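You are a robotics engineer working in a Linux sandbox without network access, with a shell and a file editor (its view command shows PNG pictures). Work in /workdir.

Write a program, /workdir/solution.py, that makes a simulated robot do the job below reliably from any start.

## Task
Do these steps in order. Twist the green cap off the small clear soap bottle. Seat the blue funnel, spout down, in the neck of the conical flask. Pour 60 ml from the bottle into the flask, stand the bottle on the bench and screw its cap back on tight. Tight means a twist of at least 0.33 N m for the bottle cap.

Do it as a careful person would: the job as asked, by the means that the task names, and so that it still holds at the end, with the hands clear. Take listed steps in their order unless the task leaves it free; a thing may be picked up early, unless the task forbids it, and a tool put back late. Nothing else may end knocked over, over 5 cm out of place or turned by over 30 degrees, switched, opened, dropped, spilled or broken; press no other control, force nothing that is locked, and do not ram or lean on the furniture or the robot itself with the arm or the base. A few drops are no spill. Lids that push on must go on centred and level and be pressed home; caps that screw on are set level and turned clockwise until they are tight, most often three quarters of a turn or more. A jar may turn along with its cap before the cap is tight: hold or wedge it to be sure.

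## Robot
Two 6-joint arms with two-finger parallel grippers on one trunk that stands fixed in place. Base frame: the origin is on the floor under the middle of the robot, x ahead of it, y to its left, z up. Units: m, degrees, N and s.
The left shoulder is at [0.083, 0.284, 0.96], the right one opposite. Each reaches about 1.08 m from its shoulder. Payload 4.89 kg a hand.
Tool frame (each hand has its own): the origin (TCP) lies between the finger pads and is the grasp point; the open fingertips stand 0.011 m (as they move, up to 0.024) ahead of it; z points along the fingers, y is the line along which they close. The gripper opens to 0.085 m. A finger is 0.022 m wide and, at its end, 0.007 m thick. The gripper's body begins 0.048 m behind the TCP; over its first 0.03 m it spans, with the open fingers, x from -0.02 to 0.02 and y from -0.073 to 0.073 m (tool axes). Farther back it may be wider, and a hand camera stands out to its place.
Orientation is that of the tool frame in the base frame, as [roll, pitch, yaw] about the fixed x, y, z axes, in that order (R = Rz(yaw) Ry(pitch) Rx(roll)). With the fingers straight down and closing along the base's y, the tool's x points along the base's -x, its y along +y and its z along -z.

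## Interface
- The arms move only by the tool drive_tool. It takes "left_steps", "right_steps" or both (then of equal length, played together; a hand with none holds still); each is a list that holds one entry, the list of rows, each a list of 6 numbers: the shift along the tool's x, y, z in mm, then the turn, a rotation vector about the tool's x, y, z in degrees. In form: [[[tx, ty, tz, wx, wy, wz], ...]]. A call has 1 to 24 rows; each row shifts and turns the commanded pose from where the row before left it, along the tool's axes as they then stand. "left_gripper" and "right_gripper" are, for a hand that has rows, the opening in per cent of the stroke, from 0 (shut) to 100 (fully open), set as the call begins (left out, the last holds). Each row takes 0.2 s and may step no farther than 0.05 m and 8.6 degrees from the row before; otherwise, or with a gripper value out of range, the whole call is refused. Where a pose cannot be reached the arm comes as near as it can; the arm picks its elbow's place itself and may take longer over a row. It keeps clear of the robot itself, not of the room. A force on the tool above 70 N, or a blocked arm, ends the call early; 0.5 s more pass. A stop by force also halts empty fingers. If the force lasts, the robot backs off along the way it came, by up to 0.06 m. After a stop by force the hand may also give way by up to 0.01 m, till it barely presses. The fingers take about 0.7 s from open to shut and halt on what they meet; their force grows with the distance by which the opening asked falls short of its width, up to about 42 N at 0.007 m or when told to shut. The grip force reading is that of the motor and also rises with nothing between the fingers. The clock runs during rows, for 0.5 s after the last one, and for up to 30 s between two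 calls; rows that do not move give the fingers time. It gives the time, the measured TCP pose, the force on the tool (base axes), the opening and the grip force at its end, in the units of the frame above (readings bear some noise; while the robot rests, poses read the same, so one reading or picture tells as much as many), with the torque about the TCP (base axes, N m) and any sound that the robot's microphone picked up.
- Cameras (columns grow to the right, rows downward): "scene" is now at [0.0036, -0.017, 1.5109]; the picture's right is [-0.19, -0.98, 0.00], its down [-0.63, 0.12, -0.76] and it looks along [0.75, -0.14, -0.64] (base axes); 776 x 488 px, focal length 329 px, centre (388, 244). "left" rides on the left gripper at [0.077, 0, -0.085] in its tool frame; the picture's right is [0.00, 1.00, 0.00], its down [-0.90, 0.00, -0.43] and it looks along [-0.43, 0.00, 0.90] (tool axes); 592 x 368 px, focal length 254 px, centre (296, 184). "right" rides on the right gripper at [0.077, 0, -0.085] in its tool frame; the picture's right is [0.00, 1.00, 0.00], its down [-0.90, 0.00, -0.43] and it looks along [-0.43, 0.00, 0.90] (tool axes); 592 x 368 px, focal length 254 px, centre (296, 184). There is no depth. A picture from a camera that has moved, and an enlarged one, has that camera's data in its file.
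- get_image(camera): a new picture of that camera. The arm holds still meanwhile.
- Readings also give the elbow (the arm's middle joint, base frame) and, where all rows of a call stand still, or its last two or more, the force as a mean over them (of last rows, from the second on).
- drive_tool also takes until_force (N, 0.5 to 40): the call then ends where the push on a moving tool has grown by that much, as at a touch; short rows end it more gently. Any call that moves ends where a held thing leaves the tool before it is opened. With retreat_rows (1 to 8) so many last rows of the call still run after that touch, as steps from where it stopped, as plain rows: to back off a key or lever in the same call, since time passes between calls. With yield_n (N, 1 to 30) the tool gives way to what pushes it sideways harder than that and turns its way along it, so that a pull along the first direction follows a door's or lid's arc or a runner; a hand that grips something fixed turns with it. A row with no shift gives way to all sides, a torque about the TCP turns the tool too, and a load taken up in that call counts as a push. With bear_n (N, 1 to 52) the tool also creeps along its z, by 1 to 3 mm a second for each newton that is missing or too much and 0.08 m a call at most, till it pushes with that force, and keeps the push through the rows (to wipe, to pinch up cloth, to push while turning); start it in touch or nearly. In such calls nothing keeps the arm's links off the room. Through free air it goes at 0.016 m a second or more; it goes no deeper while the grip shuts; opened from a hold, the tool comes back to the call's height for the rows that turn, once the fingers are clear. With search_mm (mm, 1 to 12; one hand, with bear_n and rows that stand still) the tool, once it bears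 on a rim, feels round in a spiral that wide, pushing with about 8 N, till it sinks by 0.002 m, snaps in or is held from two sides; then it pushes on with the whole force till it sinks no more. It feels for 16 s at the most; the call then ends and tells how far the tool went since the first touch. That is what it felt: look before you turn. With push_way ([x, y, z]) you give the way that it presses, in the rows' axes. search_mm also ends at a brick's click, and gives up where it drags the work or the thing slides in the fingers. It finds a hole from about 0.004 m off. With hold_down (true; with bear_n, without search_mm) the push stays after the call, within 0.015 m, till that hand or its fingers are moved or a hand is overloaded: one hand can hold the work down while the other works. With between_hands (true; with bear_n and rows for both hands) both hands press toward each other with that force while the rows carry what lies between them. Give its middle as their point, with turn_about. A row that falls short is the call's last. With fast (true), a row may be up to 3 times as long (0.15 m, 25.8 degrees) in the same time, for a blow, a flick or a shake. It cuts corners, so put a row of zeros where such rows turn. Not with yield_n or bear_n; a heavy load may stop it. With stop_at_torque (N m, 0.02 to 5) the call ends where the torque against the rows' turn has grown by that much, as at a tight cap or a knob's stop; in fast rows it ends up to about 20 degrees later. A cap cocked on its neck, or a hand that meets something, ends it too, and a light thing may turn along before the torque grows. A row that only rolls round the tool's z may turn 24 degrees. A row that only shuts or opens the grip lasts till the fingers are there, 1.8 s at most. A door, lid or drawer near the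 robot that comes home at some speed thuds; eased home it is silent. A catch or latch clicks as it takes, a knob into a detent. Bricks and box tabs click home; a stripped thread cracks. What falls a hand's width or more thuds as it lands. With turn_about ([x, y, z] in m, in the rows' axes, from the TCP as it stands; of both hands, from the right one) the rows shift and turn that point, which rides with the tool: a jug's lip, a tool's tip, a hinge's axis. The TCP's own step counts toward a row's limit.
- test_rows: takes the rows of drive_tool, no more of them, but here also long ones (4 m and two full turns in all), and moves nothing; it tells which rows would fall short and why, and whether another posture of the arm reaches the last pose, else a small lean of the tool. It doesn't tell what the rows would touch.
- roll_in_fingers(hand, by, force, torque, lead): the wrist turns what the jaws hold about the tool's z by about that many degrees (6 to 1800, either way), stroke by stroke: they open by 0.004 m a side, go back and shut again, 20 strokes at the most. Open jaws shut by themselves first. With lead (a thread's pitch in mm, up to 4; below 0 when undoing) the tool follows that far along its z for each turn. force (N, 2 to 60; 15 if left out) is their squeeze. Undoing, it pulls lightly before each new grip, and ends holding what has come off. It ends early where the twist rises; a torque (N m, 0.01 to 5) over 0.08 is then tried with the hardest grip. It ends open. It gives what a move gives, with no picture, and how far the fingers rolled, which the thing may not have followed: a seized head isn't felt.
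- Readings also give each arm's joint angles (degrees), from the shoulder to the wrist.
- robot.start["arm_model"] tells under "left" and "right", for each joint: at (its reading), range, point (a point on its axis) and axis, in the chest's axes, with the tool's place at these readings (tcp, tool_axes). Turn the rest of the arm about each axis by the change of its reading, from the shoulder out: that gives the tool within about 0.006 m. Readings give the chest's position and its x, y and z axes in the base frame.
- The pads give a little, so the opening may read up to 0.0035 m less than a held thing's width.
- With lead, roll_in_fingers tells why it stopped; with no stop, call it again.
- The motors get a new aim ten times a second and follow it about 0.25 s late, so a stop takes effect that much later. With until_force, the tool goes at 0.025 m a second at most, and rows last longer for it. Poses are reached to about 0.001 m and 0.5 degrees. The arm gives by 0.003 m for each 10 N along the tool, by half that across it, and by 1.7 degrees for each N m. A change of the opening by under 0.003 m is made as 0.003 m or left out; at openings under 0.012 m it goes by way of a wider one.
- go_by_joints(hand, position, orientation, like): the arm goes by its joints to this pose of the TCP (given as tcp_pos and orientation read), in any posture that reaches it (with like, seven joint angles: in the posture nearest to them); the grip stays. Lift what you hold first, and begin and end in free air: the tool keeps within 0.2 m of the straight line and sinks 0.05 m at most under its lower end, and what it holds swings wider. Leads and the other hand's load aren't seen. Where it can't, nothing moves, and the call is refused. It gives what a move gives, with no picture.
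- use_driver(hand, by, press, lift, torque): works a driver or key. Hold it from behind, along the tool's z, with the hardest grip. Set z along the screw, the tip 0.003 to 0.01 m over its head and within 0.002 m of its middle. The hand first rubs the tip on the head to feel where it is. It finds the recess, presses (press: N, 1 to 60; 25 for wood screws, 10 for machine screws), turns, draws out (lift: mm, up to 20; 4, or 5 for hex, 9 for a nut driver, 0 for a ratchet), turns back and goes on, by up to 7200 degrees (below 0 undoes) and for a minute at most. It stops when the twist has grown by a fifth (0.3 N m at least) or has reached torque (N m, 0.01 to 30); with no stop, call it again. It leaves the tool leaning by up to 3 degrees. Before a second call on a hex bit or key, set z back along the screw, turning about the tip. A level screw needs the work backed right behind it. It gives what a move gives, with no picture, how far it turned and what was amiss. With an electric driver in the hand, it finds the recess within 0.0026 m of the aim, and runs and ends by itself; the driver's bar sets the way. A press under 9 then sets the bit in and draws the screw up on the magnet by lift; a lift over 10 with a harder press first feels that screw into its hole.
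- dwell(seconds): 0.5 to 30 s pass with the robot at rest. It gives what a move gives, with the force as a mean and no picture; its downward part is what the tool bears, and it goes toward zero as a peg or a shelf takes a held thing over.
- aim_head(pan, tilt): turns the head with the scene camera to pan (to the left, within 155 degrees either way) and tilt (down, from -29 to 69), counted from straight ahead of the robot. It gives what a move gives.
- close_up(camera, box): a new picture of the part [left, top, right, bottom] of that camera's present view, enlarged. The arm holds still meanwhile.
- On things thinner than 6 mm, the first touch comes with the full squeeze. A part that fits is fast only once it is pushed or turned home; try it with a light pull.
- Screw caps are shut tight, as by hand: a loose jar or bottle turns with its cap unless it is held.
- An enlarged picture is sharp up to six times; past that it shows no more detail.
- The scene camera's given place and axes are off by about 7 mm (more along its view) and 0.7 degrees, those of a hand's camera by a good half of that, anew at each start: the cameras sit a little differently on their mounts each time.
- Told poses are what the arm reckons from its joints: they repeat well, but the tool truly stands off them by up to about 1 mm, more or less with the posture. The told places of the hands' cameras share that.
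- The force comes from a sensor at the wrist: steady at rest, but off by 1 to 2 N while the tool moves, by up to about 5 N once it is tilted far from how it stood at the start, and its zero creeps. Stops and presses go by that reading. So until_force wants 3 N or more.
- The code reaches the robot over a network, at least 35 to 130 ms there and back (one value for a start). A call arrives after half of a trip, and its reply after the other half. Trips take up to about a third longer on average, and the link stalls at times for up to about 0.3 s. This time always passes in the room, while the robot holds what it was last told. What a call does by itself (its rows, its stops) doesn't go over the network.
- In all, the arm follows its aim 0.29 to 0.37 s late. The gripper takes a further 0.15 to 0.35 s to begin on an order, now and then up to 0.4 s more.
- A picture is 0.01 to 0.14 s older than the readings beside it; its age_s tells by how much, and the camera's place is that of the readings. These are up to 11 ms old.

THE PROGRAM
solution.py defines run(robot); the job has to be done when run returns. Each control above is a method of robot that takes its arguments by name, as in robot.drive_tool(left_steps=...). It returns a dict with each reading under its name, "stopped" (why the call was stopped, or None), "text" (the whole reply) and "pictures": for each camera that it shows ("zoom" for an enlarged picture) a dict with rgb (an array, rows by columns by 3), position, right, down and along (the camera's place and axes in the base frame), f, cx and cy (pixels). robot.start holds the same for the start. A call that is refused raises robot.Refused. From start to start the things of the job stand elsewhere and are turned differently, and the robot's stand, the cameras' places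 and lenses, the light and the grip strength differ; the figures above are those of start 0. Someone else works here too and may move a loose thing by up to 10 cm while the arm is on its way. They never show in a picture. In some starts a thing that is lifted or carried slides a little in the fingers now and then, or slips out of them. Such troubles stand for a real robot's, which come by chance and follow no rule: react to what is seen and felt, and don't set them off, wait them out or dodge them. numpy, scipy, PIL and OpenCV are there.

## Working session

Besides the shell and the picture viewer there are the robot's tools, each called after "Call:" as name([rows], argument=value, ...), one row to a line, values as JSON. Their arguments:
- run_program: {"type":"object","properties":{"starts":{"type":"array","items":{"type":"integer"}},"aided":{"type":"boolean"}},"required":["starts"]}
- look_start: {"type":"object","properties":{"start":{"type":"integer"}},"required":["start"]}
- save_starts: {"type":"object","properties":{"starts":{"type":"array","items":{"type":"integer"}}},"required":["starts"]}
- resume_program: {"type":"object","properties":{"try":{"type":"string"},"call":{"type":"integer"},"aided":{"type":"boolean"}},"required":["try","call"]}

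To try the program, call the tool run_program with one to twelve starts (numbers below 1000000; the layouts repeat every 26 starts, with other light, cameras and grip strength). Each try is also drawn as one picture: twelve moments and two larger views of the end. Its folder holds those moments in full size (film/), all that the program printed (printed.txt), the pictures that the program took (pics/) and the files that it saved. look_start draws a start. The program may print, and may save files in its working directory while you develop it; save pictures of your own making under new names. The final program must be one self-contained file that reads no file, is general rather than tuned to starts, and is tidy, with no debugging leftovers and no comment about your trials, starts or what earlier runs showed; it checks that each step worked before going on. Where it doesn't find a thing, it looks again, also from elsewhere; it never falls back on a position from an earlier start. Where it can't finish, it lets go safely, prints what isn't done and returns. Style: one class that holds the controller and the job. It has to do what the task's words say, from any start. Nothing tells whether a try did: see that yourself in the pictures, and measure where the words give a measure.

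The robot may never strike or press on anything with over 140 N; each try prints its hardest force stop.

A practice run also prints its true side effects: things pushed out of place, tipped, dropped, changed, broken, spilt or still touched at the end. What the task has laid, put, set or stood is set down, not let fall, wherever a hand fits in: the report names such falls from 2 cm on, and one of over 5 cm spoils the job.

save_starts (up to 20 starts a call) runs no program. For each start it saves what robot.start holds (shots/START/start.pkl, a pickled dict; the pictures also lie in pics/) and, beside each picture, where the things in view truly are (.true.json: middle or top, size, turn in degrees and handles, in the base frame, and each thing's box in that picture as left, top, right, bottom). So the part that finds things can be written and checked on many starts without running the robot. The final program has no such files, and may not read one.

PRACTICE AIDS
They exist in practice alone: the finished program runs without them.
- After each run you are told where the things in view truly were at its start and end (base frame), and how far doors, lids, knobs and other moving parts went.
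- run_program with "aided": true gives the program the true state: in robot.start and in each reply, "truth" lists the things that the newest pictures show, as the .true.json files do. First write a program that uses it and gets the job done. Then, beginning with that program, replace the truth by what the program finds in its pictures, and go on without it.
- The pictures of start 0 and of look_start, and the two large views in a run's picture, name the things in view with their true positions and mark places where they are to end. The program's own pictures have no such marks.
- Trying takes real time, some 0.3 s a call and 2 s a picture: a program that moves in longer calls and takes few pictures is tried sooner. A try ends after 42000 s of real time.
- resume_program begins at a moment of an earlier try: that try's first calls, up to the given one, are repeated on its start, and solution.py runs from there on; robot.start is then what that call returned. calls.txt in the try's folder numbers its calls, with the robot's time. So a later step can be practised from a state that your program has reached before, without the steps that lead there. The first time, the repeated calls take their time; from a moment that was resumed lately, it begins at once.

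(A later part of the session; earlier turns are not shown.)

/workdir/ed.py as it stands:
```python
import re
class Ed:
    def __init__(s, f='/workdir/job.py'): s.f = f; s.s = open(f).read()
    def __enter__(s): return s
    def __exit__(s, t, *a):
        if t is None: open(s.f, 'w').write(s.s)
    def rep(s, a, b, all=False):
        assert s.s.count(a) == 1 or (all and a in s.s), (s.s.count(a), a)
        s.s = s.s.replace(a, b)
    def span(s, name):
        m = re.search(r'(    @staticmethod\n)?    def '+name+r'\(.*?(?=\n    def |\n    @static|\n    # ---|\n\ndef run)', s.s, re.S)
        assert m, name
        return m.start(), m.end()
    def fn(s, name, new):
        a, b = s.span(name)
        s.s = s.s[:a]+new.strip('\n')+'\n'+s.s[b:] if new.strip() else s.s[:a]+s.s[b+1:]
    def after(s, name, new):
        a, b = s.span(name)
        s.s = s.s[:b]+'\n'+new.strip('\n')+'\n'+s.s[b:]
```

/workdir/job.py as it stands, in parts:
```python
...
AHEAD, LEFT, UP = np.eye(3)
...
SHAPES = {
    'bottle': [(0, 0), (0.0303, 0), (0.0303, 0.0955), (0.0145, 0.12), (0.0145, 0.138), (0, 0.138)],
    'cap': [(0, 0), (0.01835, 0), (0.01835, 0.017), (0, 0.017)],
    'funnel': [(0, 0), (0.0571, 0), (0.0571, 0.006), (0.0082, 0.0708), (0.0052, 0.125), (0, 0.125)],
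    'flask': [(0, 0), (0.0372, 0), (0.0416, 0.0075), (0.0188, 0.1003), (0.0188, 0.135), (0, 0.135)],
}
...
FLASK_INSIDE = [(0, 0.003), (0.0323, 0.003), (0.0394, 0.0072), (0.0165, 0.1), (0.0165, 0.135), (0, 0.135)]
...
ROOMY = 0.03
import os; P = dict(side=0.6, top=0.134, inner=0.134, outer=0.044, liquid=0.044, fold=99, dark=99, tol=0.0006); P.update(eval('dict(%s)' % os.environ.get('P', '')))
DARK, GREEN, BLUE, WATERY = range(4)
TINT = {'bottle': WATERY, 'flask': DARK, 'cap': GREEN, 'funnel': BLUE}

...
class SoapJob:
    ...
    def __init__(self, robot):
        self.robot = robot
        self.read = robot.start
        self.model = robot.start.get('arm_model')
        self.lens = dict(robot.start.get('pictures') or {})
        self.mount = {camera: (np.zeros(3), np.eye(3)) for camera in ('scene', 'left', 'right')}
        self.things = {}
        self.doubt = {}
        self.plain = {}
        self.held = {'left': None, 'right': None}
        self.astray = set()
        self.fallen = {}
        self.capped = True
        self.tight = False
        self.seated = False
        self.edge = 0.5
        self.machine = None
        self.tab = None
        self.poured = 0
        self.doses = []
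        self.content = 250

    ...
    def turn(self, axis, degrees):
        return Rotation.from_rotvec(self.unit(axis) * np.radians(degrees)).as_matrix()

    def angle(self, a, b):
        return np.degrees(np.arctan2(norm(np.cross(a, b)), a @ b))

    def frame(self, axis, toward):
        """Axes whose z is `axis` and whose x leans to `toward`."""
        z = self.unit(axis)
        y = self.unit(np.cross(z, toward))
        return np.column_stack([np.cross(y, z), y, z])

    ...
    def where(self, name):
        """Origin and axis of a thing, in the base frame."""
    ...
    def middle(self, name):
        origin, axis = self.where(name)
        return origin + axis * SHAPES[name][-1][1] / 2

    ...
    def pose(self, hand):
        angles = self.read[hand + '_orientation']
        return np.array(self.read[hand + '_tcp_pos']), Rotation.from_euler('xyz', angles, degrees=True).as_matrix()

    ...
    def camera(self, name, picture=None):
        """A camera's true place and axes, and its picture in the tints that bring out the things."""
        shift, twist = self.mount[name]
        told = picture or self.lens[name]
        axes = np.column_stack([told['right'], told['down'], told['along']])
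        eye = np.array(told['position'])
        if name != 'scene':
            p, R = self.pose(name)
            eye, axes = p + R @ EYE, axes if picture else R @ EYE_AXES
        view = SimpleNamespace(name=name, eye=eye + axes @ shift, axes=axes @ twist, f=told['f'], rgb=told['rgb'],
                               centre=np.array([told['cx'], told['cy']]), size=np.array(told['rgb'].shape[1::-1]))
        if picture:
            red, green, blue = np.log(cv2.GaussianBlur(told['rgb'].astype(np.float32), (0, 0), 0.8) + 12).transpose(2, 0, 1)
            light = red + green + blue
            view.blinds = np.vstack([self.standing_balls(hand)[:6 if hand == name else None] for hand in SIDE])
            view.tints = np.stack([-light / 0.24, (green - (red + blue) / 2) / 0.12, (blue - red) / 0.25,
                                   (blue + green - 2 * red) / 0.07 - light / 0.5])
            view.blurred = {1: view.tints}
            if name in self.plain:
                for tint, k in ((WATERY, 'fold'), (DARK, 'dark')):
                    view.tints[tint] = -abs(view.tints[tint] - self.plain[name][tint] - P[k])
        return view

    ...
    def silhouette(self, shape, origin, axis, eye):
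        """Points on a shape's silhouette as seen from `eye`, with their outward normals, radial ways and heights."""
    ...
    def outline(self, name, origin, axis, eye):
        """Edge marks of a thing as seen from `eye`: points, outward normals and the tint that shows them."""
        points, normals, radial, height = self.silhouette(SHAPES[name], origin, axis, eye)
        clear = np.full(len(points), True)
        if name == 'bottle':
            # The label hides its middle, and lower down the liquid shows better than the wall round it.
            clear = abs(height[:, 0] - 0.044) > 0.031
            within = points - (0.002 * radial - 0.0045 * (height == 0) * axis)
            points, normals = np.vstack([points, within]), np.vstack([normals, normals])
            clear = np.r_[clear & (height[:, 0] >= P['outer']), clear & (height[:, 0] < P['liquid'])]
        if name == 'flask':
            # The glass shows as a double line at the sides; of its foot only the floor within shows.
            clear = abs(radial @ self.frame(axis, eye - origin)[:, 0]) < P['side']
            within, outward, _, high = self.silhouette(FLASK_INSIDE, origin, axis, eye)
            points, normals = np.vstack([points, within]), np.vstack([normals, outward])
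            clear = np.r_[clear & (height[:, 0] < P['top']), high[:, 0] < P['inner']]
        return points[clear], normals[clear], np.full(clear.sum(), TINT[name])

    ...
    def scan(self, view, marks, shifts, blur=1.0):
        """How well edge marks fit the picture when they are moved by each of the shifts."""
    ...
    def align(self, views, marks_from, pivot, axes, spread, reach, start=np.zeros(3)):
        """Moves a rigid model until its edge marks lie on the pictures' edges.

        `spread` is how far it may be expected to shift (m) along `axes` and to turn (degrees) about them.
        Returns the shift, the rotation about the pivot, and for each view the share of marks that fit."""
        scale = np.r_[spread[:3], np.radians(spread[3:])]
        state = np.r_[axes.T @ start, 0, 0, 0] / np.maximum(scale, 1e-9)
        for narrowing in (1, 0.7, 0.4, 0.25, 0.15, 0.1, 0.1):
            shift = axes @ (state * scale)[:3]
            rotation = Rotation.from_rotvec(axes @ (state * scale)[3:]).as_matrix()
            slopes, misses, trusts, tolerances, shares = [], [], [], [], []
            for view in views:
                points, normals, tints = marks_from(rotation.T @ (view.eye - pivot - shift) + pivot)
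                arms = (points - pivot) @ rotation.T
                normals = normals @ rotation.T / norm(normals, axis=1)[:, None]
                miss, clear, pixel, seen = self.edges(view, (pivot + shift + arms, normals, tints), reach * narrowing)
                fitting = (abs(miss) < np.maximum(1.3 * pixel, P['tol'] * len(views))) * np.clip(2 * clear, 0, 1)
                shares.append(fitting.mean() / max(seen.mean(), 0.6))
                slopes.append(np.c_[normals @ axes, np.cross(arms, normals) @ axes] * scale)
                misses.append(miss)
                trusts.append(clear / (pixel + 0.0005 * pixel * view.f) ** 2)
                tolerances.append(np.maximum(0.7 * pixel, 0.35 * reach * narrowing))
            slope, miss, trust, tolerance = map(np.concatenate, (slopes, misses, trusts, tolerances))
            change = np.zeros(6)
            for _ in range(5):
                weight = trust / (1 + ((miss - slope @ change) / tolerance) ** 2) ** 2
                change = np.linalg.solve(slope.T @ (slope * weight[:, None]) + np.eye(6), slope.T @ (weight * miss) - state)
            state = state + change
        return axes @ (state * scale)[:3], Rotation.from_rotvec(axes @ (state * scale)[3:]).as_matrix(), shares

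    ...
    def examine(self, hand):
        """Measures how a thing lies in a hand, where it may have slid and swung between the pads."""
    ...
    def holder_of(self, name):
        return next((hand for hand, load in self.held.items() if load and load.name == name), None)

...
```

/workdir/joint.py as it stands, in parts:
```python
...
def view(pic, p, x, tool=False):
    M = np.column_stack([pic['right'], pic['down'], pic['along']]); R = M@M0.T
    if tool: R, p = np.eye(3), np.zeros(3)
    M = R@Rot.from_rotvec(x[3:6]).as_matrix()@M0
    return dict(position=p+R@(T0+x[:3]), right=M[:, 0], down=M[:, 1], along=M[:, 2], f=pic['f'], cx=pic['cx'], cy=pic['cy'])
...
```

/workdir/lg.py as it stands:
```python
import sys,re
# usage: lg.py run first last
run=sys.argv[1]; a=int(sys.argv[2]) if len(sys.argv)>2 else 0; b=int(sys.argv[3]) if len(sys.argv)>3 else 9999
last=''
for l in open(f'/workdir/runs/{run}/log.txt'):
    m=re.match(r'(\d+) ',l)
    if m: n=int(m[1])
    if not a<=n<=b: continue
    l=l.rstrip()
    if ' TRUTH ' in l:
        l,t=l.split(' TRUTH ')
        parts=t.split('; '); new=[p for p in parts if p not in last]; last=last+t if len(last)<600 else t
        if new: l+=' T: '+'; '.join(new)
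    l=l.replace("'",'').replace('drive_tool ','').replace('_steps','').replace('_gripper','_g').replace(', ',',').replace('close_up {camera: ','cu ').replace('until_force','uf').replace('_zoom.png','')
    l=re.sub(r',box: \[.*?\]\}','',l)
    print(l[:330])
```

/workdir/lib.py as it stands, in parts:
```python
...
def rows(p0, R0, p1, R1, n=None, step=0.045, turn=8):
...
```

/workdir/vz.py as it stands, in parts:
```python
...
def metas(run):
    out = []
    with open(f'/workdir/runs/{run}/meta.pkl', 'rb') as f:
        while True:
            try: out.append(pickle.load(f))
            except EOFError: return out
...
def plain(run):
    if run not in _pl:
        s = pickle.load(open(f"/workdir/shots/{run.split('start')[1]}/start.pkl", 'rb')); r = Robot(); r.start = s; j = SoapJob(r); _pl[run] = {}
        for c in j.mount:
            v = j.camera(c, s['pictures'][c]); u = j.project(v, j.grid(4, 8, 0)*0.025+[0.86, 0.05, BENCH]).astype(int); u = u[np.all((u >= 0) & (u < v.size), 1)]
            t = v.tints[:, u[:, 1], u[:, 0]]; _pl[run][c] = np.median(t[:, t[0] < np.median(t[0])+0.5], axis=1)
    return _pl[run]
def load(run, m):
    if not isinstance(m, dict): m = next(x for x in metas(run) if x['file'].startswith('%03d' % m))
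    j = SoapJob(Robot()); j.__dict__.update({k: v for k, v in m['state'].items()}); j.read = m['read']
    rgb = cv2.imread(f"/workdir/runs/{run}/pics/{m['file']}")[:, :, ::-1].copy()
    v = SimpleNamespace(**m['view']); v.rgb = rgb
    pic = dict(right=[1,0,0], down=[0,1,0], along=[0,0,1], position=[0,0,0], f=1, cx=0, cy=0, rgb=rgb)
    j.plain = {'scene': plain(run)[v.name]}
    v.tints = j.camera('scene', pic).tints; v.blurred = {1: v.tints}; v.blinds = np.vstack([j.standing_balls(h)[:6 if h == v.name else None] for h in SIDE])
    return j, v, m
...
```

View /workdir/tmp/m.png

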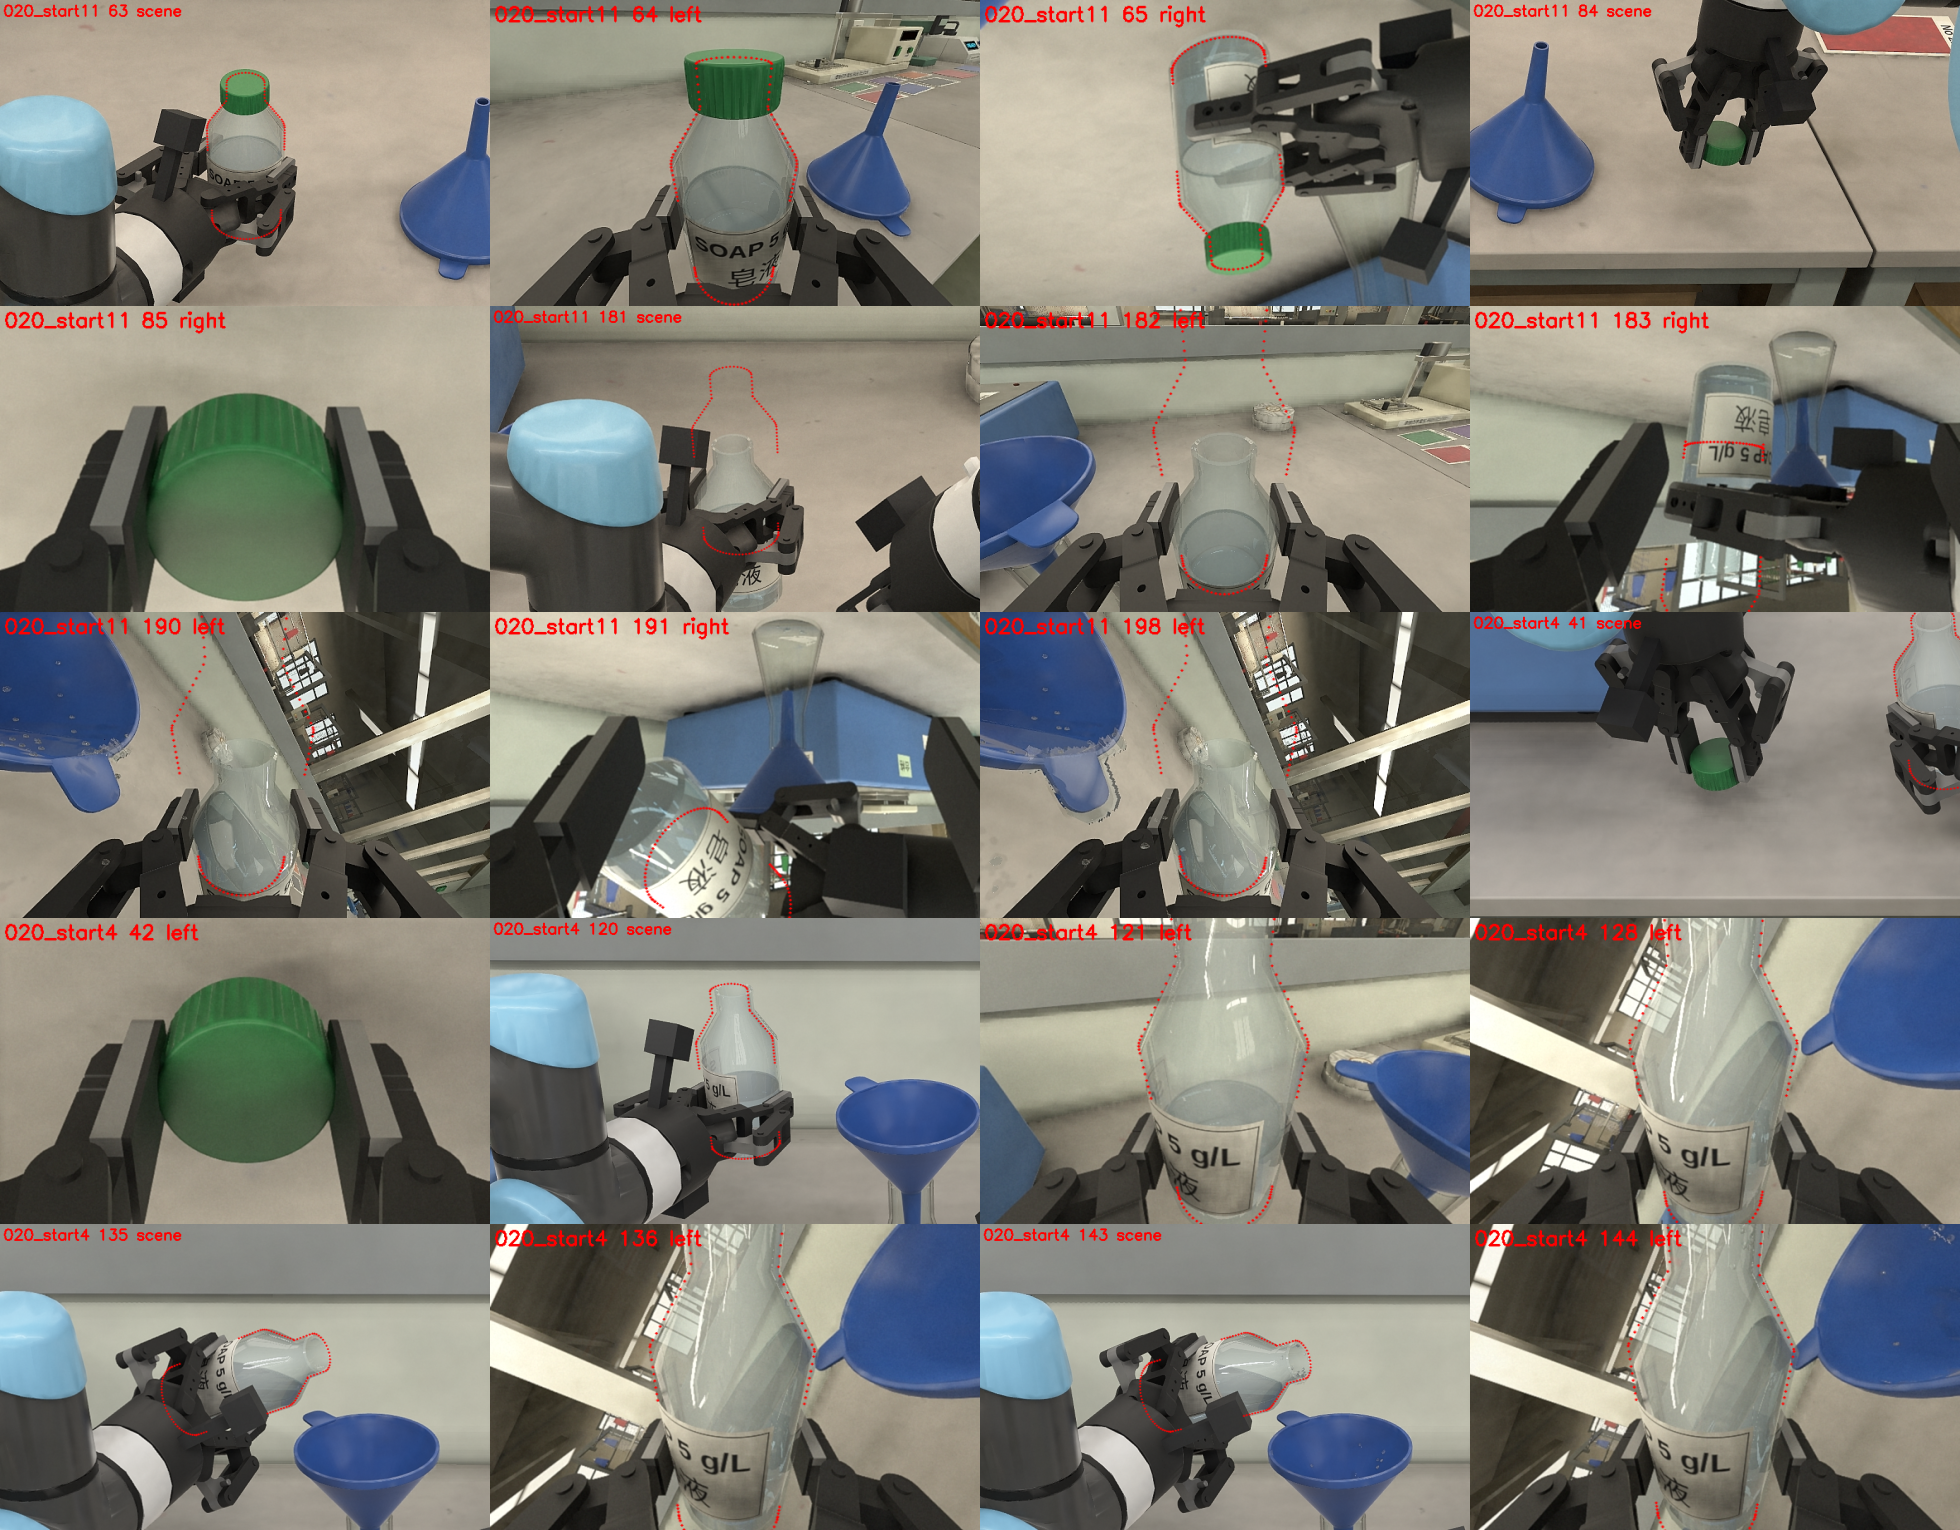

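```bash
cd /workdir; cat > t.py <<'E'
from ed import Ed
with Ed() as e:
    i=e.s.index('import os; P = dict'); k=e.s.index('\n',i)
    e.s=e.s[:i]+e.s[k+1:]
    e.rep("DARK, GREEN, BLUE, WATERY = range(4)\nTINT = {'bottle': WATERY,","DARK, GREEN, BLUE, WATERY, PALE = range(5)\nTINT = {'bottle': PALE,")
    e.rep("""            view.tints = np.stack([-light / 0.24, (green - (red + blue) / 2) / 0.12, (blue - red) / 0.25,
                                   (blue + green - 2 * red) / 0.07 - light / 0.5])
            view.blurred = {1: view.tints}
            if name in self.plain:
                for tint, k in ((WATERY, 'fold'), (DARK, 'dark')):
                    view.tints[tint] = -abs(view.tints[tint] - self.plain[name][tint] - P[k])
""","""            watery = (blue + green - 2 * red) / 0.07 - light / 0.5
            # The clear bottle is a little bluer than the bench, and less so than what is truly blue.
            view.tints = np.stack([-light / 0.24, (green - (red + blue) / 2) / 0.12, (blue - red) / 0.25, watery,
                                   -abs(watery - self.plain[name] - 6)])
            view.blurred = {1: view.tints}
""")
    e.rep("self.plain = {}","self.plain = dict.fromkeys(self.mount, 0)")
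    e.rep("clear = np.r_[clear & (height[:, 0] >= P['outer']), clear & (height[:, 0] < P['liquid'])]","clear = np.r_[clear & (height[:, 0] > 0.044), clear & (height[:, 0] < 0.044)]")
    e.rep("""            clear = abs(radial @ self.frame(axis, eye - origin)[:, 0]) < P['side']
            within, outward, _, high = self.silhouette(FLASK_INSIDE, origin, axis, eye)
            points, normals = np.vstack([points, within]), np.vstack([normals, outward])
            clear = np.r_[clear & (height[:, 0] < P['top']), high[:, 0] < P['inner']]
""","""            within, outward, _, high = self.silhouette(FLASK_INSIDE, origin, axis, eye)
            points, normals = np.vstack([points, within]), np.vstack([normals, outward])
            clear = np.r_[abs(radial @ self.frame(axis, eye - origin)[:, 0]) < 0.6, high[:, 0] < 0.134]
""")
    e.rep("P['tol'] * len(views)","0.0008 * len(views)")
s=open('vz.py').read()
s=s.replace("j.plain = {'scene': plain(run)[v.name]}","j.plain = {'scene': plain(run)[v.name][WATERY]}")
open('vz.py','w').write(s)
E
python t.py; grep -n "P\[" job.py
cat > dsx.py <<'E'
"""Dataset of examine calls"""
from vz import *
import re
out=[]
for run in sorted(r[5:] for p in sys.argv[1:] for r in glob.glob(f'runs/{p}*')):
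    ms={m['n']:m for m in metas(run)}
    for l in open(f'runs/{run}/log.txt'):
        g=re.match(r'(\d+)    # examine (\w+) ',l)
        if not g: continue
        n=int(g[1]); group=[]
        while n in ms and 'examine' in ms[n]['caller'] and ms[n]['view']['name'] not in [m['view']['name'] for m in group]:
            group.insert(0,ms[n]); n-=1
        T=group[-1]['truth'].get({'cap':'bottle cap','bottle':'soap bottle','funnel':'funnel'}[g[2]])
        if T: out.append(dict(run=run,ms=group,name=g[2],T=T))
pickle.dump(out,open('tmp/dsx.pkl','wb')); print(len(out),{n:sum(x['name']==n for x in out) for n in SHAPES})
E
python dsx.py 019 020
cat > evx.py <<'E'
from vz import *
name=sys.argv[1]; slide=float(sys.argv[2]) if len(sys.argv)>2 else 0; rows=[]
first={}
for d in pickle.load(open('tmp/dsx.pkl','rb')):
    if d['name']!=name: continue
    vs=[load(d['run'],m) for m in d['ms']]; j=vs[-1][0]; views=[v for _,v,_ in vs]
    hand=j.holder_of(name); L=j.held[hand]
    key=(d['run'],round(L.width,4),hand)
    o0,a0=first.setdefault(key,(L.origin.copy(),L.axis.copy())); L.origin,L.axis=o0+slide*a0,a0
    j.views_of=lambda *a: views; got=[]; j.note=lambda *w: got.append(w)
    p,R=j.pose(hand); e0=R.T@(j.middle(name)-d['T']['centre'])*1000; t0=j.angle(j.where(name)[1],UP)-d['T']['tilt']
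    ok=j.examine(hand)
    e=R.T@(j.middle(name)-d['T']['centre'])*1000; t=j.angle(j.where(name)[1],UP)-d['T']['tilt']
    rows.append((norm(e),norm(e0),abs(t),f"{d['run']}:{d['ms'][-1]['n']} {''.join(v.name[0] for v in views)} {ok} before {e0.round(0)} {t0:.0f} after {e.round(0)} {t:.0f} tilt {d['T']['tilt']} turned {j.angle(L.axis,a0):.0f} {got[0][-1]} {got[-1][-1]}"))
rows.sort(reverse=True); A=np.array([r[:3] for r in rows])
print(len(rows),'after',np.percentile(A[:,0],[50,75,90,100]).round(1),'before',np.percentile(A[:,1],[50,75,90,100]).round(1),'tilt',np.percentile(A[:,2],[50,90,100]).round(1))
for r in rows[:int(sys.argv[3]) if len(sys.argv)>3 else 16]: print('  ',r[3])
E
time python evx.py bottle
```

```text
195 {'bottle': 99, 'cap': 25, 'funnel': 71, 'flask': 0}
99 after [ 3.1  4.5  6.1 54.5] before [ 1.5  2.1  5.6 52.9] tilt [0.8 1.9 4.6]
   020_start11:207 lr True before [53. -0. -2.] 0 after [54. -0.  6.] 1 tilt 68 turned 2 [0.62 0.58] 0.16
   020_start11:199 lr True before [53. -0. -2.] 0 after [54.  0.  3.] 1 tilt 64 turned 1 [0.6  0.59] 0.21
   020_start11:183 slr True before [53. -0. -2.] 0 after [53. -1. -3.] 4 tilt 0 turned 4 [0.2  0.45 0.72] 0.12
   020_start11:191 lr True before [52.  0. -2.] -0 after [47.  0.  0.] 0 tilt 61 turned 4 [0.58 0.77] 0.24
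   020_start11:223 slr True before [52. -0. -1.] 2 after [45. -0. 11.] -4 tilt 9 turned 5 [0.27 0.56 0.44] 0.15
   019_start1:182 ls True before [ 0.  0. -2.] -0 after [-12.  -0.   8.] 0 tilt 73 turned 12 [0.67 0.56] 0.22
   020_start5:38 slr True before [ 1. -0. -1.] 0 after [-10.   1.   2.] 2 tilt 0 turned 2 [0.66 0.74 0.88] 0.3
   020_start5:193 slr True before [1. 0. 1.] 0 after [-9.  1.  4.] -1 tilt 4 turned 2 [0.7  0.8  0.93] 0.39
   019_start1:151 ls True before [-0. -1. -1.] -0 after [-3. -1.  8.] 0 tilt 61 turned 5 [0.63 0.78] 0.31
   020_start8:188 lr True before [-0. -1.  4.] 0 after [ 1. -1.  6.] 4 tilt 0 turned 4 [0.96 0.84] 0.41
   019_start1:159 ls True before [-0. -0. -1.] -0 after [-4.  0.  5.] -0 tilt 63 turned 4 [0.67 0.71] 0.26
   019_start2:190 lrs True before [1. 1. 8.] 3 after [-4.  1. -4.] 1 tilt 3 turned 2 [0.74 0.97 0.92] 0.54
   020_start8:373 lr True before [1. 1. 4.] 0 after [2. 0. 5.] 4 tilt 0 turned 4 [0.97 0.83] 0.5
   020_start4:154 sl True before [0. 1. 0.] -0 after [-0.  2.  5.] -0 tilt 70 turned 1 [0.92 0.82] 0.37
   020_start8:249 lr True before [ 0. -0.  4.] 0 after [ 2. -1.  5.] 2 tilt 0 turned 2 [0.96 0.83] 0.48
   020_start19:169 sl True before [-0. -0. -2.] 0 after [ 2. -1. -5.] 1 tilt 69 turned 0 [0.92 0.92] 0.44
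real	0m26.750s
user	0m26.516s
sys	0m0.212s
```

```bash
cd /workdir; grep -h "cap early" runs/020_*/log.txt | tr '\n' ' '; echo; python lg.py 020_start0 266 296 | cut -c1-250;  python lg.py 020_start4 176 215 | cut -c1-250
```

```text
291    # cap early 0.016473098334607528 292    # cap early 0.004773098334607595 253    # cap early 0.003657642012803719 253    # cap early 0.0042768823190153515 228    # cap early 0.006650382954347278 211    # cap early 0.014482561373604153 212    # cap early 0.00268256137360412 223    # cap early 0.005287904454126746 231    # cap early 0.003507894036728354 222    # cap early 0.0031725008013223643 
266 cu right -> 298 T: bottle [0.822,-0.025,0.869] y-103.0 t0; funnel [1.011,0.267,0.937] y-23.0 t177; flask [1.002,0.272,0.867] y77.0 t0
266    # confirm right cap [ 0.7976 -0.4016  0.8   ] 1.0 0.0003
267 cu right -> 299
267    # confirm right bottle [ 0.8185 -0.0281  0.8   ] 0.9 -0.0
268 {left: 14,left_g: 100} t=378.3 p=[0.7551,0.0142,0.9988] F=[-4.1,3.0,1.2] T=[-0.05,-0.11,-0.1] w=0.0853/0.1 q=[88.4,22.4,-76.4,-2.0]
269 cu left -> 301
269    # confirm left bottle [ 0.821  -0.0219  0.8   ] 0.65 0.0011
270 {left: 5} t=380.2 p=[0.7559,0.0157,0.8714] F=[-2.8,2.9,1.3] T=[-0.05,-0.08,-0.17] w=0.0853/0.1 q=[93.1,37.9,-76.1,-1.5]
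271 cu left -> 303 T: cap [0.799,-0.4,0.809] y26.0 t0
271    # confirm left bottle [ 0.821  -0.0233  0.8   ] 0.79 0.0018
272 {left: 15,uf: 4} t=384.1 p=[0.816,-0.0196,0.8628] F=[-3.8,3.8,1.3] T=[-0.07,-0.1,-0.2] w=0.0853/0.1 q=[78.5,31.2,-77.7,-1.3]
273 cu left -> 305
273    # confirm left bottle [ 0.8199 -0.0226  0.8   ] 0.72 0.0018
274 {left: 2} t=385.5 p=[0.816,-0.0196,0.8628] F=[-4.1,3.6,0.8] T=[-0.09,-0.16,-0.17] w=0.0853/0.1 q=[78.3,30.8,-77.8,-1.8]
275 {left: 2} t=386.6 p=[0.8149,-0.0205,0.8625] F=[-3.3,3.5,0.8] T=[-0.09,-0.15,-0.21] w=0.0853/0.1 q=[78.8,32.0,-77.8,-1.5]
276 {left: 2,left_g: 0} t=389.0 p=[0.8151,-0.0205,0.8627] F=[-3.2,3.2,1.2] T=[-0.06,-0.11,-0.18] w=0.0588/42.2 q=[78.7,31.6,-77.8,-1.4]
277 {right: 11,right_g: 70} t=392.5 p=[0.7979,-0.4021,0.9817] F=[-0.5,0.5,0.0] T=[-0.07,-0.08,0.01] w=0.0598/0.1 q=[67.4,102.1,90.1,-10.6]
278 cu right -> 311 T: bottle [0.822,-0.026,0.869] y-104.0 t0
278    # confirm right cap [ 0.7986 -0.4001  0.8   ] 1.0 0.0019
279 {right: 4} t=394.3 p=[0.7988,-0.4008,0.886] F=[0.3,0.1,0.5] T=[0.0,0.02,0.02] w=0.0598/0.1 q=[75.2,114.6,90.0,-10.1]
280 cu right -> 313
280    # confirm right cap [ 0.7993 -0.3997  0.8   ] 1.0 0.0019
281 {right: 13,uf: 4} t=397.8 p=[0.7992,-0.4008,0.8245] F=[0.0,0.2,0.5] T=[-0.01,-0.01,-0.01] w=0.0598/0.0 q=[78.0,121.4,90.0,-10.6]
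282 cu right -> 315
282    # confirm right cap [ 0.7997 -0.3998  0.8   ] 0.99 0.0015
283 {right: 2} t=399.1 p=[0.7991,-0.3997,0.8248] F=[0.4,0.2,0.1] T=[-0.02,0.04,0.0] w=0.0598/0.0 q=[77.5,120.6,90.0,-10.4]
284 {right: 2,right_g: 0} t=401.4 p=[0.7991,-0.3997,0.8248] F=[0.0,0.1,0.3] T=[-0.01,-0.01,0.0] w=0.0371/41.7 q=[77.4,120.5,90.0,-10.4]
285 {right: 20} t=406.2 p=[0.8201,-0.0234,0.985] F=[0.3,0.3,0.1] T=[-0.02,0.01,0.01] w=0.0367/40.6 q=[26.7,83.8,90.0,6.2]
286 cu scene -> 319 T: cap [0.82,-0.024,0.974] y38.0 t0
287 cu right -> 320
287    # refine cap [0.0005 0.0001 0.0001] 2.01 [0.54 1.  ]
287    # examine cap [ 0.0001 -0.     -0.0061] 0.2 0.6
287    #    err [0.  0.6 0.8] tilt 0.3 true 0
288 {right: 4,uf: 4} t=408.4 p=[0.8206,-0.0238,0.9612] F=[0.2,0.7,0.5] T=[-0.06,0.01,0.02] w=0.0367/40.4 q=[31.4,88.0,89.5,6.1]
289 {right: 2} t=409.6 p=[0.8206,-0.0228,0.9622] F=[0.5,0.4,-0.2] T=[-0.04,0.05,0.01] w=0.0367/40.2 q=[30.9,87.7,89.5,5.6]
290 {right: 2} t=410.7 p=[0.8203,-0.0239,0.9611] F=[0.3,0.7,-0.2] T=[-0.09,0.05,-0.01] w=0.0367/40.1 q=[31.9,88.5,90.0,6.1]
291 {right: 6,uf: 4} t=412.2 p=[0.8206,-0.0239,0.958] F=[0.4,0.1,0.1] T=[-0.01,0.02,0.0] w=0.0367/39.9 q=[32.2,88.9,90.0,6.1] >> ["stopped in row 4 (right hand): the force on the tool changed by as much as was asked; the commanded pose now lies on th
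291    # cap early 0.016473098334607528
292 {right: 4,bear_n: 8,search_mm: 6} t=418.2 p=[0.8222,-0.0242,0.9463] F=[0.3,-0.3,0.8] T=[-0.02,0.04,-0.02] w=0.0367/40.1 q=[31.8,88.9,90.4,6.3] >> [the right tool went since the first touch: [0.0022,-0.0004,-0.0117],stopped in row 4 (right hand): 
292    # cap early 0.004773098334607595
293 {right: 2,right_g: 60} t=419.7 p=[0.8222,-0.0242,0.9463] F=[0.4,0.4,0.0] T=[-0.04,0.05,0.0] w=0.0507/0.1 q=[31.8,88.9,90.4,6.3]
294 cu left -> 328 T: bottle [0.822,-0.025,0.869] y-103.0 t0; cap [0.822,-0.025,0.935] y38.0 t0
295 cu right -> 329
295    # refine cap [ 0.0024 -0.0021  0.0021] 2.83 [0.92 0.7 ]
295    # CAP [ 0.002  -0.002   0.0036] 2.8
296 {right: 2} t=421.1 p=[0.8231,-0.0244,0.9506] F=[0.3,0.1,-0.7] T=[0.01,0.02,0.0] w=0.0507/0.1 q=[32.4,89.6,90.0,6.1]
176 cu scene -> 203 T: bottle [0.756,0.125,0.898] y-160.0 t1; funnel [1.007,0.049,0.937] y39.0 t179; flask [1.0,0.042,0.867] y110.0 t0; cap [0.725,0.28,0.809] y17.0 t0
177 cu left -> 204
178 cu right -> 205
178    # refine bottle [ 0.0006  0.0001 -0.0003] 0.66 [0.96 0.98 0.51]
178    # examine bottle [ 0.0032 -0.0011 -0.0087] 1.8 0.43
178    #    err [-1.   0.3 -0.1] tilt 1.9 true 1
179 {left: 9,uf: 4} t=288.9 p=[0.7554,0.124,0.8474] F=[-1.8,0.3,0.4] T=[0.24,0.15,0.03] w=0.0598/43.4 q=[103.3,47.6,-74.9,-0.5]
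180 {left: 20,uf: 4} t=290.8 p=[0.7559,0.1239,0.8436] F=[-1.7,0.3,0.3] T=[0.23,0.08,0.03] w=0.0598/44.0 q=[103.0,47.1,-75.0,-0.8] >> ["stopped in row 6 (left hand): the force on the tool changed by as much as was asked; the commanded pose now lies on
181 {left: 2,left_g: 100} t=292.3 p=[0.7556,0.124,0.8442] F=[-2.7,0.4,3.5] T=[0.34,0.25,0.09] w=0.0847/0.1 q=[103.2,47.6,-74.9,-0.5]
182 {left: 15} t=296.0 p=[0.5486,0.3612,1.1985] F=[-1.9,-0.3,0.9] T=[0.18,0.0,0.09] w=0.0847/0.1 q=[108.6,-21.7,-38.0,-19.4]
182    # STATE stand_bottle_182 at call 182
183 cu left -> 211 T: bottle [0.762,0.12,0.869] y-161.0 t0
183    # confirm left cap [0.7254 0.2804 0.8   ] 1.0 -0.0003
184 cu left -> 212
184    # confirm left bottle [0.7617 0.1216 0.8   ] 0.84 0.0004
185 go_by_joints {hand: right} t=300.1 p=[0.5497,-0.3603,1.1997] F=[1.1,5.4,-4.0] T=[-0.01,-0.39,-0.71] w=0.0851/0.0 q=[108.1,-21.8,-38.5,-19.3]
186 {right: 15,right_g: 100} t=303.8 p=[0.7017,0.0753,0.9982] F=[1.9,5.8,-4.5] T=[0.25,-0.39,-0.54] w=0.0851/0.0 q=[87.3,22.1,-76.8,-1.7]
187 cu right -> 215
187    # confirm right cap [0.7221 0.2885 0.8   ] 0.01 0.0
188 cu left -> 216
188    # confirm left cap [0.7252 0.2805 0.8   ] 1.0 -0.0003
189 cu right -> 217
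189    # confirm right bottle [0.7614 0.12   0.8   ] 0.67 0.0011
190 {right: 5} t=305.9 p=[0.7016,0.0752,0.8714] F=[1.7,5.6,-3.8] T=[0.21,-0.3,-0.53] w=0.0851/0.0 q=[91.9,37.0,-76.7,-1.7]
191 cu right -> 220
191    # confirm right bottle [0.7613 0.1196 0.8   ] 0.56 0.0
192 {right: 14,uf: 4} t=309.5 p=[0.7571,0.117,0.8625] F=[1.5,5.8,-4.4] T=[0.26,-0.37,-0.59] w=0.0851/0.0 q=[77.1,30.3,-77.5,-1.6]
193 cu right -> 222
193    # confirm right bottle [0.7589 0.1179 0.8   ] 0.6 0.0002
194 {right: 2} t=310.7 p=[0.7562,0.1151,0.8627] F=[1.6,5.7,-4.4] T=[0.25,-0.37,-0.56] w=0.0851/0.2 q=[77.6,30.5,-77.3,-1.7]
195 {right: 2} t=311.8 p=[0.7553,0.116,0.8628] F=[2.0,5.7,-4.7] T=[0.29,-0.39,-0.53] w=0.0851/0.0 q=[77.8,31.1,-78.1,-1.1]
196 {right: 2,right_g: 0} t=314.2 p=[0.7552,0.116,0.8628] F=[2.2,5.8,-4.5] T=[0.29,-0.36,-0.53] w=0.0616/44.9 q=[77.8,31.1,-78.1,-1.1]
197 go_by_joints {hand: left} t=318.0 p=[0.5505,0.3602,1.2001] F=[-1.1,-0.1,0.5] T=[0.12,-0.12,0.1] w=0.0847/0.1 q=[119.0,125.7,50.7,-47.6]
198 {left: 10,left_g: 70} t=321.7 p=[0.7229,0.281,0.9818] F=[-0.2,0.2,0.0] T=[-0.01,-0.01,0.0] w=0.0598/0.0 q=[80.8,107.2,90.0,-11.5]
199 cu left -> 228 T: bottle [0.762,0.121,0.869] y-161.0 t0
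199    # confirm left cap [0.7251 0.2797 0.8   ] 1.0 0.0001
200 {left: 4} t=323.3 p=[0.724,0.2813,0.8856] F=[0.4,0.0,0.0] T=[-0.01,0.05,0.0] w=0.0598/0.0 q=[87.7,119.5,89.9,-11.5]
201 cu left -> 231
201    # confirm left cap [0.7246 0.2799 0.8   ] 1.0 -0.0003
202 {left: 13,uf: 4} t=326.9 p=[0.7254,0.2793,0.8244] F=[0.2,0.8,0.1] T=[-0.14,0.05,0.02] w=0.0598/0.0 q=[90.3,126.8,89.9,-10.8]
203 cu left -> 233
203    # confirm left cap [0.7245 0.28   0.8   ] 1.0 -0.0004
204 {left: 2} t=328.1 p=[0.7254,0.2801,0.8246] F=[0.5,0.5,0.0] T=[-0.09,0.09,0.02] w=0.0598/0.1 q=[90.4,126.9,89.9,-11.4]
205 {left: 2} t=329.2 p=[0.7241,0.2804,0.8253] F=[0.5,0.4,0.2] T=[-0.09,0.08,0.01] w=0.0598/0.1 q=[90.5,126.8,90.5,-11.3]
206 {left: 2,left_g: 0} t=330.9 p=[0.7241,0.2804,0.8254] F=[0.0,0.3,0.5] T=[-0.06,0.02,0.0] w=0.0371/44.8 q=[90.4,126.8,90.5,-11.3]
207 {left: 13} t=334.3 p=[0.7601,0.1194,0.9859] F=[0.4,-0.1,0.7] T=[-0.01,0.07,0.02] w=0.0371/44.7 q=[61.0,99.2,90.4,4.8]
208 cu scene -> 238 T: cap [0.761,0.12,0.969] y21.0 t0
209 cu left -> 239 T: cap [0.761,0.12,0.97] y21.0 t0
209    # refine cap [ 0.0005  0.0003 -0.0007] 0.11 [0.93 0.99]
209    # examine cap [-0.0005  0.0003  0.0007] 0.1 0.89
209    #    err [ 0.  -0.4 -1.7] tilt 0.1 true 0
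210 {left: 3,uf: 4} t=336.1 p=[0.7593,0.1185,0.9688] F=[0.2,0.1,0.3] T=[-0.04,0.04,0.02] w=0.0371/44.9 q=[62.8,101.5,90.4,5.5]
211 {left: 6,uf: 4} t=337.7 p=[0.7595,0.1183,0.9635] F=[0.3,-0.4,0.7] T=[0.02,0.04,0.01] w=0.0371/44.2 q=[63.3,102.2,90.4,5.5] >> ["stopped in row 5 (left hand): the force on the tool changed by as much as was asked; the commanded pose now lies on th
211    # cap early 0.014482561373604153
212 {left: 4,bear_n: 8,search_mm: 6} t=342.7 p=[0.761,0.1199,0.9517] F=[-0.3,-0.5,0.7] T=[0.08,-0.03,0.02] w=0.0371/44.8 q=[63.9,103.3,90.6,4.9] >> [the left tool went since the first touch: [0.0016,0.0013,-0.0117],stopped in row 4 (left hand): it sa
212    # cap early 0.00268256137360412
213 {left: 2,left_g: 60} t=344.2 p=[0.761,0.12,0.9516] F=[-0.1,-0.4,0.3] T=[0.04,-0.01,0.01] w=0.0511/0.0 q=[63.9,103.3,90.6,4.9]
214 cu left -> 245 T: cap [0.762,0.12,0.935] y21.0 t0
215 cu right -> 246
215    # refine cap [0.0008 0.0008 0.0022] 2.81 [1.   0.72]
215    # CAP [0.0005 0.0011 0.0037] 2.8
```

```bash
cd /workdir; cp job.py tmp/job_a.py; for v in "0.044 0.044" "0.044 0.2" "0.0 0.2"; do set -- $v; sed "s/clear \& (height\[:, 0\] > 0.044), clear \& (height\[:, 0\] < 0.044)/clear \& (height[:, 0] >= $1), clear \& (height[:, 0] < $2)/" tmp/job_a.py > job.py; echo "== $v"; python ev2.py bottle 4 | cut -c1-150 & python evx.py bottle 0 0; wait; done; cp tmp/job_a.py job.py
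```

```text
== 0.044 0.044
TRUE 176 [0.58 0.66 0.73 0.79]
   20_start9:176sS d=1.10 el=40 sh 0.18 (old 0.23) () al -1.3 ac -8.7 mah nan
   20_start9:184sS d=1.10 el=40 sh 0.26 (old 0.14) () al -3.0 ac -6.6 mah nan
   20_start15:114l d=0.45 el=51 sh 0.38 (old 0.36) () al 0.6 ac -1.9 mah nan
   20_start6:100l d=0.46 el=51 sh 0.43 (old 0.54) () al 2.0 ac -3.9 mah nan
FALSE 37
   20_start7:99r d=0.96 el=25 sh 0.42 (old 0.35) () al 145.6 ac -0.4 mah nan
   20_start9:173rS d=1.06 el=22 sh 0.41 (old 0.44) () al 177.2 ac -3.4 mah nan
mah [0.6 1.8 5. ] along -0.0 2.8 across 1.3
   20_start6:215lS d=0.17 el=59 sh 0.82 (old 0.66) () al 8.8 ac -1.9 mah 5.0
   20_start8:475lS d=0.16 el=55 sh 0.8 (old 0.69) () al 9.2 ac 2.5 mah 4.9
99 after [ 3.1  4.5  6.1 54.5] before [ 1.5  2.1  5.6 52.9] tilt [0.8 1.9 4.6]
== 0.044 0.2
TRUE 176 [0.5   0.535 0.7   0.75 ]
   20_start9:176sS d=1.11 el=40 sh 0.18 (old 0.23) () al 2.4 ac -8.9 mah nan
   20_start15:114l d=0.45 el=51 sh 0.23 (old 0.36) () al 0.6 ac -1.9 mah nan
   20_start9:184sS d=1.10 el=40 sh 0.25 (old 0.14) () al -0.1 ac -6.6 mah nan
   19_start3:99l d=0.46 el=50 sh 0.29 (old 0.47) () al 0.9 ac -0.3 mah nan
FALSE 37
   20_start9:173rS d=1.06 el=22 sh 0.44 (old 0.44) () al 172.3 ac -6.7 mah nan
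   20_start7:98r d=0.97 el=24 sh 0.38 (old 0.46) () al 159.0 ac -54.5 mah nan
mah [0.7 1.8 3.5] along -0.4 2.6 across 1.3
   20_start8:202lS d=0.16 el=56 sh 0.65 (old 0.62) () al 7.1 ac 0.5 mah 3.5
   20_start9:149rS d=0.15 el=60 sh 0.7 (old 0.35) () al -6.8 ac -0.7 mah 3.4
99 after [ 3.   4.3  6.4 54.3] before [ 1.5  2.1  5.6 52.9] tilt [ 0.8  2.7 11. ]
== 0.0 0.2
TRUE 176 [0.4675 0.55   0.64   0.7   ]
   20_start9:176sS d=1.11 el=40 sh 0.19 (old 0.23) () al 2.5 ac -8.8 mah nan
   20_start9:184sS d=1.11 el=40 sh 0.22 (old 0.14) () al -0.1 ac -6.5 mah nan
   19_start3:99l d=0.46 el=50 sh 0.32 (old 0.47) () al 0.9 ac -0.3 mah nan
   20_start15:114l d=0.45 el=51 sh 0.32 (old 0.36) () al 0.7 ac 0.3 mah nan
FALSE 37
   20_start7:98r d=0.97 el=24 sh 0.4 (old 0.46) () al 159.6 ac -54.7 mah nan
   20_start7:97r d=0.98 el=24 sh 0.36 (old 0.45) () al 169.7 ac -53.6 mah nan
mah [0.6 1.5 2.5] along 0.2 2.4 across 1.2
   20_start6:215lS d=0.17 el=63 sh 0.81 (old 0.66) () al -2.0 ac -3.0 mah 2.5
   20_start9:149rS d=0.16 el=59 sh 0.64 (old 0.35) () al -4.5 ac -0.8 mah 2.4
99 after [ 2.9  4.1  5.4 55.2] before [ 1.5  2.1  5.6 52.9] tilt [0.7 1.5 6.2]
```

```bash
cd /workdir; cat > t2.py <<'E'
from vz import *
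import time
first={}; out=[]
for d in pickle.load(open('tmp/dsx.pkl','rb')):
    if d['name']!='bottle': continue
    vs=[load(d['run'],m) for m in d['ms']]; j=vs[-1][0]; views=[v for _,v,_ in vs]
    hand=j.holder_of('bottle'); L=j.held[hand]
    key=(d['run'],round(L.width,4),hand)
    L.origin,L.axis=first.setdefault(key,(L.origin.copy(),L.axis.copy()))
    p,R=j.pose(hand); e0=R.T@(j.middle('bottle')-d['T']['centre'])
    o,a=j.where('bottle')
    if norm(e0)>0.02: o=o-R@e0
    sl=np.arange(-0.07,0.0701,0.002); zs=np.arange(-0.016,0.0161,0.002); sw=np.arange(-20,21,2)
    S=np.zeros((len(views),len(sw),len(sl),len(zs)))
    shifts=(sl[:,None,None]*a+zs[None,:,None]*R[:,2]).reshape(-1,3)
    for i,s in enumerate(sw):
        T=j.turn(R[:,1],s); oo,aa=p+T@(o-p),T@a
        for k,v in enumerate(views):
            blur=max(1,0.65*0.002*v.f/norm(oo-v.eye))
            S[k,i]=j.scan(v,j.outline('bottle',oo,aa,v.eye),shifts,blur).reshape(len(sl),len(zs))
    out.append((f"{d['run']}:{d['ms'][-1]['n']} {''.join('H' if v.name==hand else v.name[0] for v in views)} t{d['T']['tilt']}",S))
pickle.dump(out,open('tmp/S.pkl','wb'))
E
time python t2.py
cat > t3.py <<'E'
import pickle,numpy as np
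out=pickle.load(open('tmp/S.pkl','rb'))
sl=np.arange(-70,71,2); zs=np.arange(-16,17,2); sw=np.arange(-20,21,2)
rows=[]
for tag,S in out:
    M=S.mean(0); near=M[9:12,33:38,6:11].max(); i=np.unravel_index(M.argmax(),M.shape)
    far=M[:,abs(sl)>=14].max()
    stay=[M[9:12,33+k:38+k,6:11].max() for k in (5,8,15,25)]
    rows.append((M.max()-near,f"{tag} near {near:.2f} best {M.max():.2f} at sw{sw[i[0]]} sl{sl[i[1]]} z{zs[i[2]]} far {far:.2f} wrong-belief {np.round(stay,2)}",near-far,near-np.array(stay)))
rows.sort(key=lambda r:-r[0])
for r in rows[:16]: print(r[1])
print('near-far',np.percentile([r[2] for r in rows],[0,5,10,25,50]).round(2))
print('gain at 10,16,30,50mm',np.percentile([r[3] for r in rows],[0,5,10,25,50],axis=0).round(2))
E
python t3.py
```

```text
019_start2:190 Hrs t3 near 0.24 best 0.60 at sw2 sl-4 z-10 far 0.25 wrong-belief [0.06 0.06 0.1  0.08]
020_start0:261 sHr t3 near 0.36 best 0.55 at sw0 sl-8 z-2 far 0.44 wrong-belief [0.13 0.09 0.08 0.05]
020_start5:193 sHr t4 near 0.28 best 0.46 at sw2 sl-12 z4 far 0.46 wrong-belief [0.18 0.18 0.15 0.09]
020_start5:38 sHr t0 near 0.19 best 0.35 at sw0 sl-10 z2 far 0.30 wrong-belief [0.16 0.16 0.1  0.18]
019_start1:167 Hs t65 near 0.23 best 0.37 at sw4 sl-8 z10 far 0.26 wrong-belief [0.1  0.21 0.08 0.03]
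020_start0:54 sHr t1 near 0.33 best 0.45 at sw-6 sl0 z0 far 0.25 wrong-belief [0.16 0.09 0.11 0.11]
020_start6:165 sH t65 near 0.36 best 0.47 at sw10 sl4 z14 far 0.31 wrong-belief [ 0.29  0.25  0.08 -0.01]
019_start1:182 Hs t73 near 0.20 best 0.32 at sw-12 sl-10 z2 far 0.31 wrong-belief [0.15 0.27 0.13 0.13]
019_start2:167 Hs t74 near 0.33 best 0.44 at sw6 sl0 z0 far 0.33 wrong-belief [0.19 0.19 0.1  0.06]
019_start2:149 Hs t68 near 0.34 best 0.45 at sw8 sl0 z0 far 0.34 wrong-belief [0.2  0.24 0.14 0.1 ]
020_start5:150 H t59 near 0.51 best 0.61 at sw-6 sl0 z0 far 0.55 wrong-belief [0.23 0.23 0.12 0.04]
019_start2:157 Hs t71 near 0.37 best 0.46 at sw6 sl0 z0 far 0.31 wrong-belief [0.24 0.22 0.12 0.03]
019_start1:174 H t69 near 0.25 best 0.34 at sw-4 sl6 z-4 far 0.33 wrong-belief [0.24 0.24 0.14 0.05]
019_start1:143 Hs t0 near 0.28 best 0.37 at sw-18 sl-2 z8 far 0.36 wrong-belief [0.22 0.22 0.18 0.07]
020_start6:173 sH t68 near 0.32 best 0.39 at sw-6 sl-2 z2 far 0.30 wrong-belief [0.23 0.22 0.04 0.02]
019_start1:159 Hs t63 near 0.25 best 0.33 at sw6 sl-8 z12 far 0.25 wrong-belief [0.13 0.23 0.08 0.03]
near-far [-0.18 -0.08 -0.05  0.06  0.12]
gain at 10,16,30,50mm [[-0.01 -0.07 -0.03  0.01]
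 [ 0.04  0.02  0.11  0.16]
 [ 0.05  0.07  0.14  0.2 ]
 [ 0.1   0.15  0.24  0.27]
 [ 0.15  0.23  0.3   0.34]]
real	0m55.649s
user	0m55.290s
sys	0m0.243s
```

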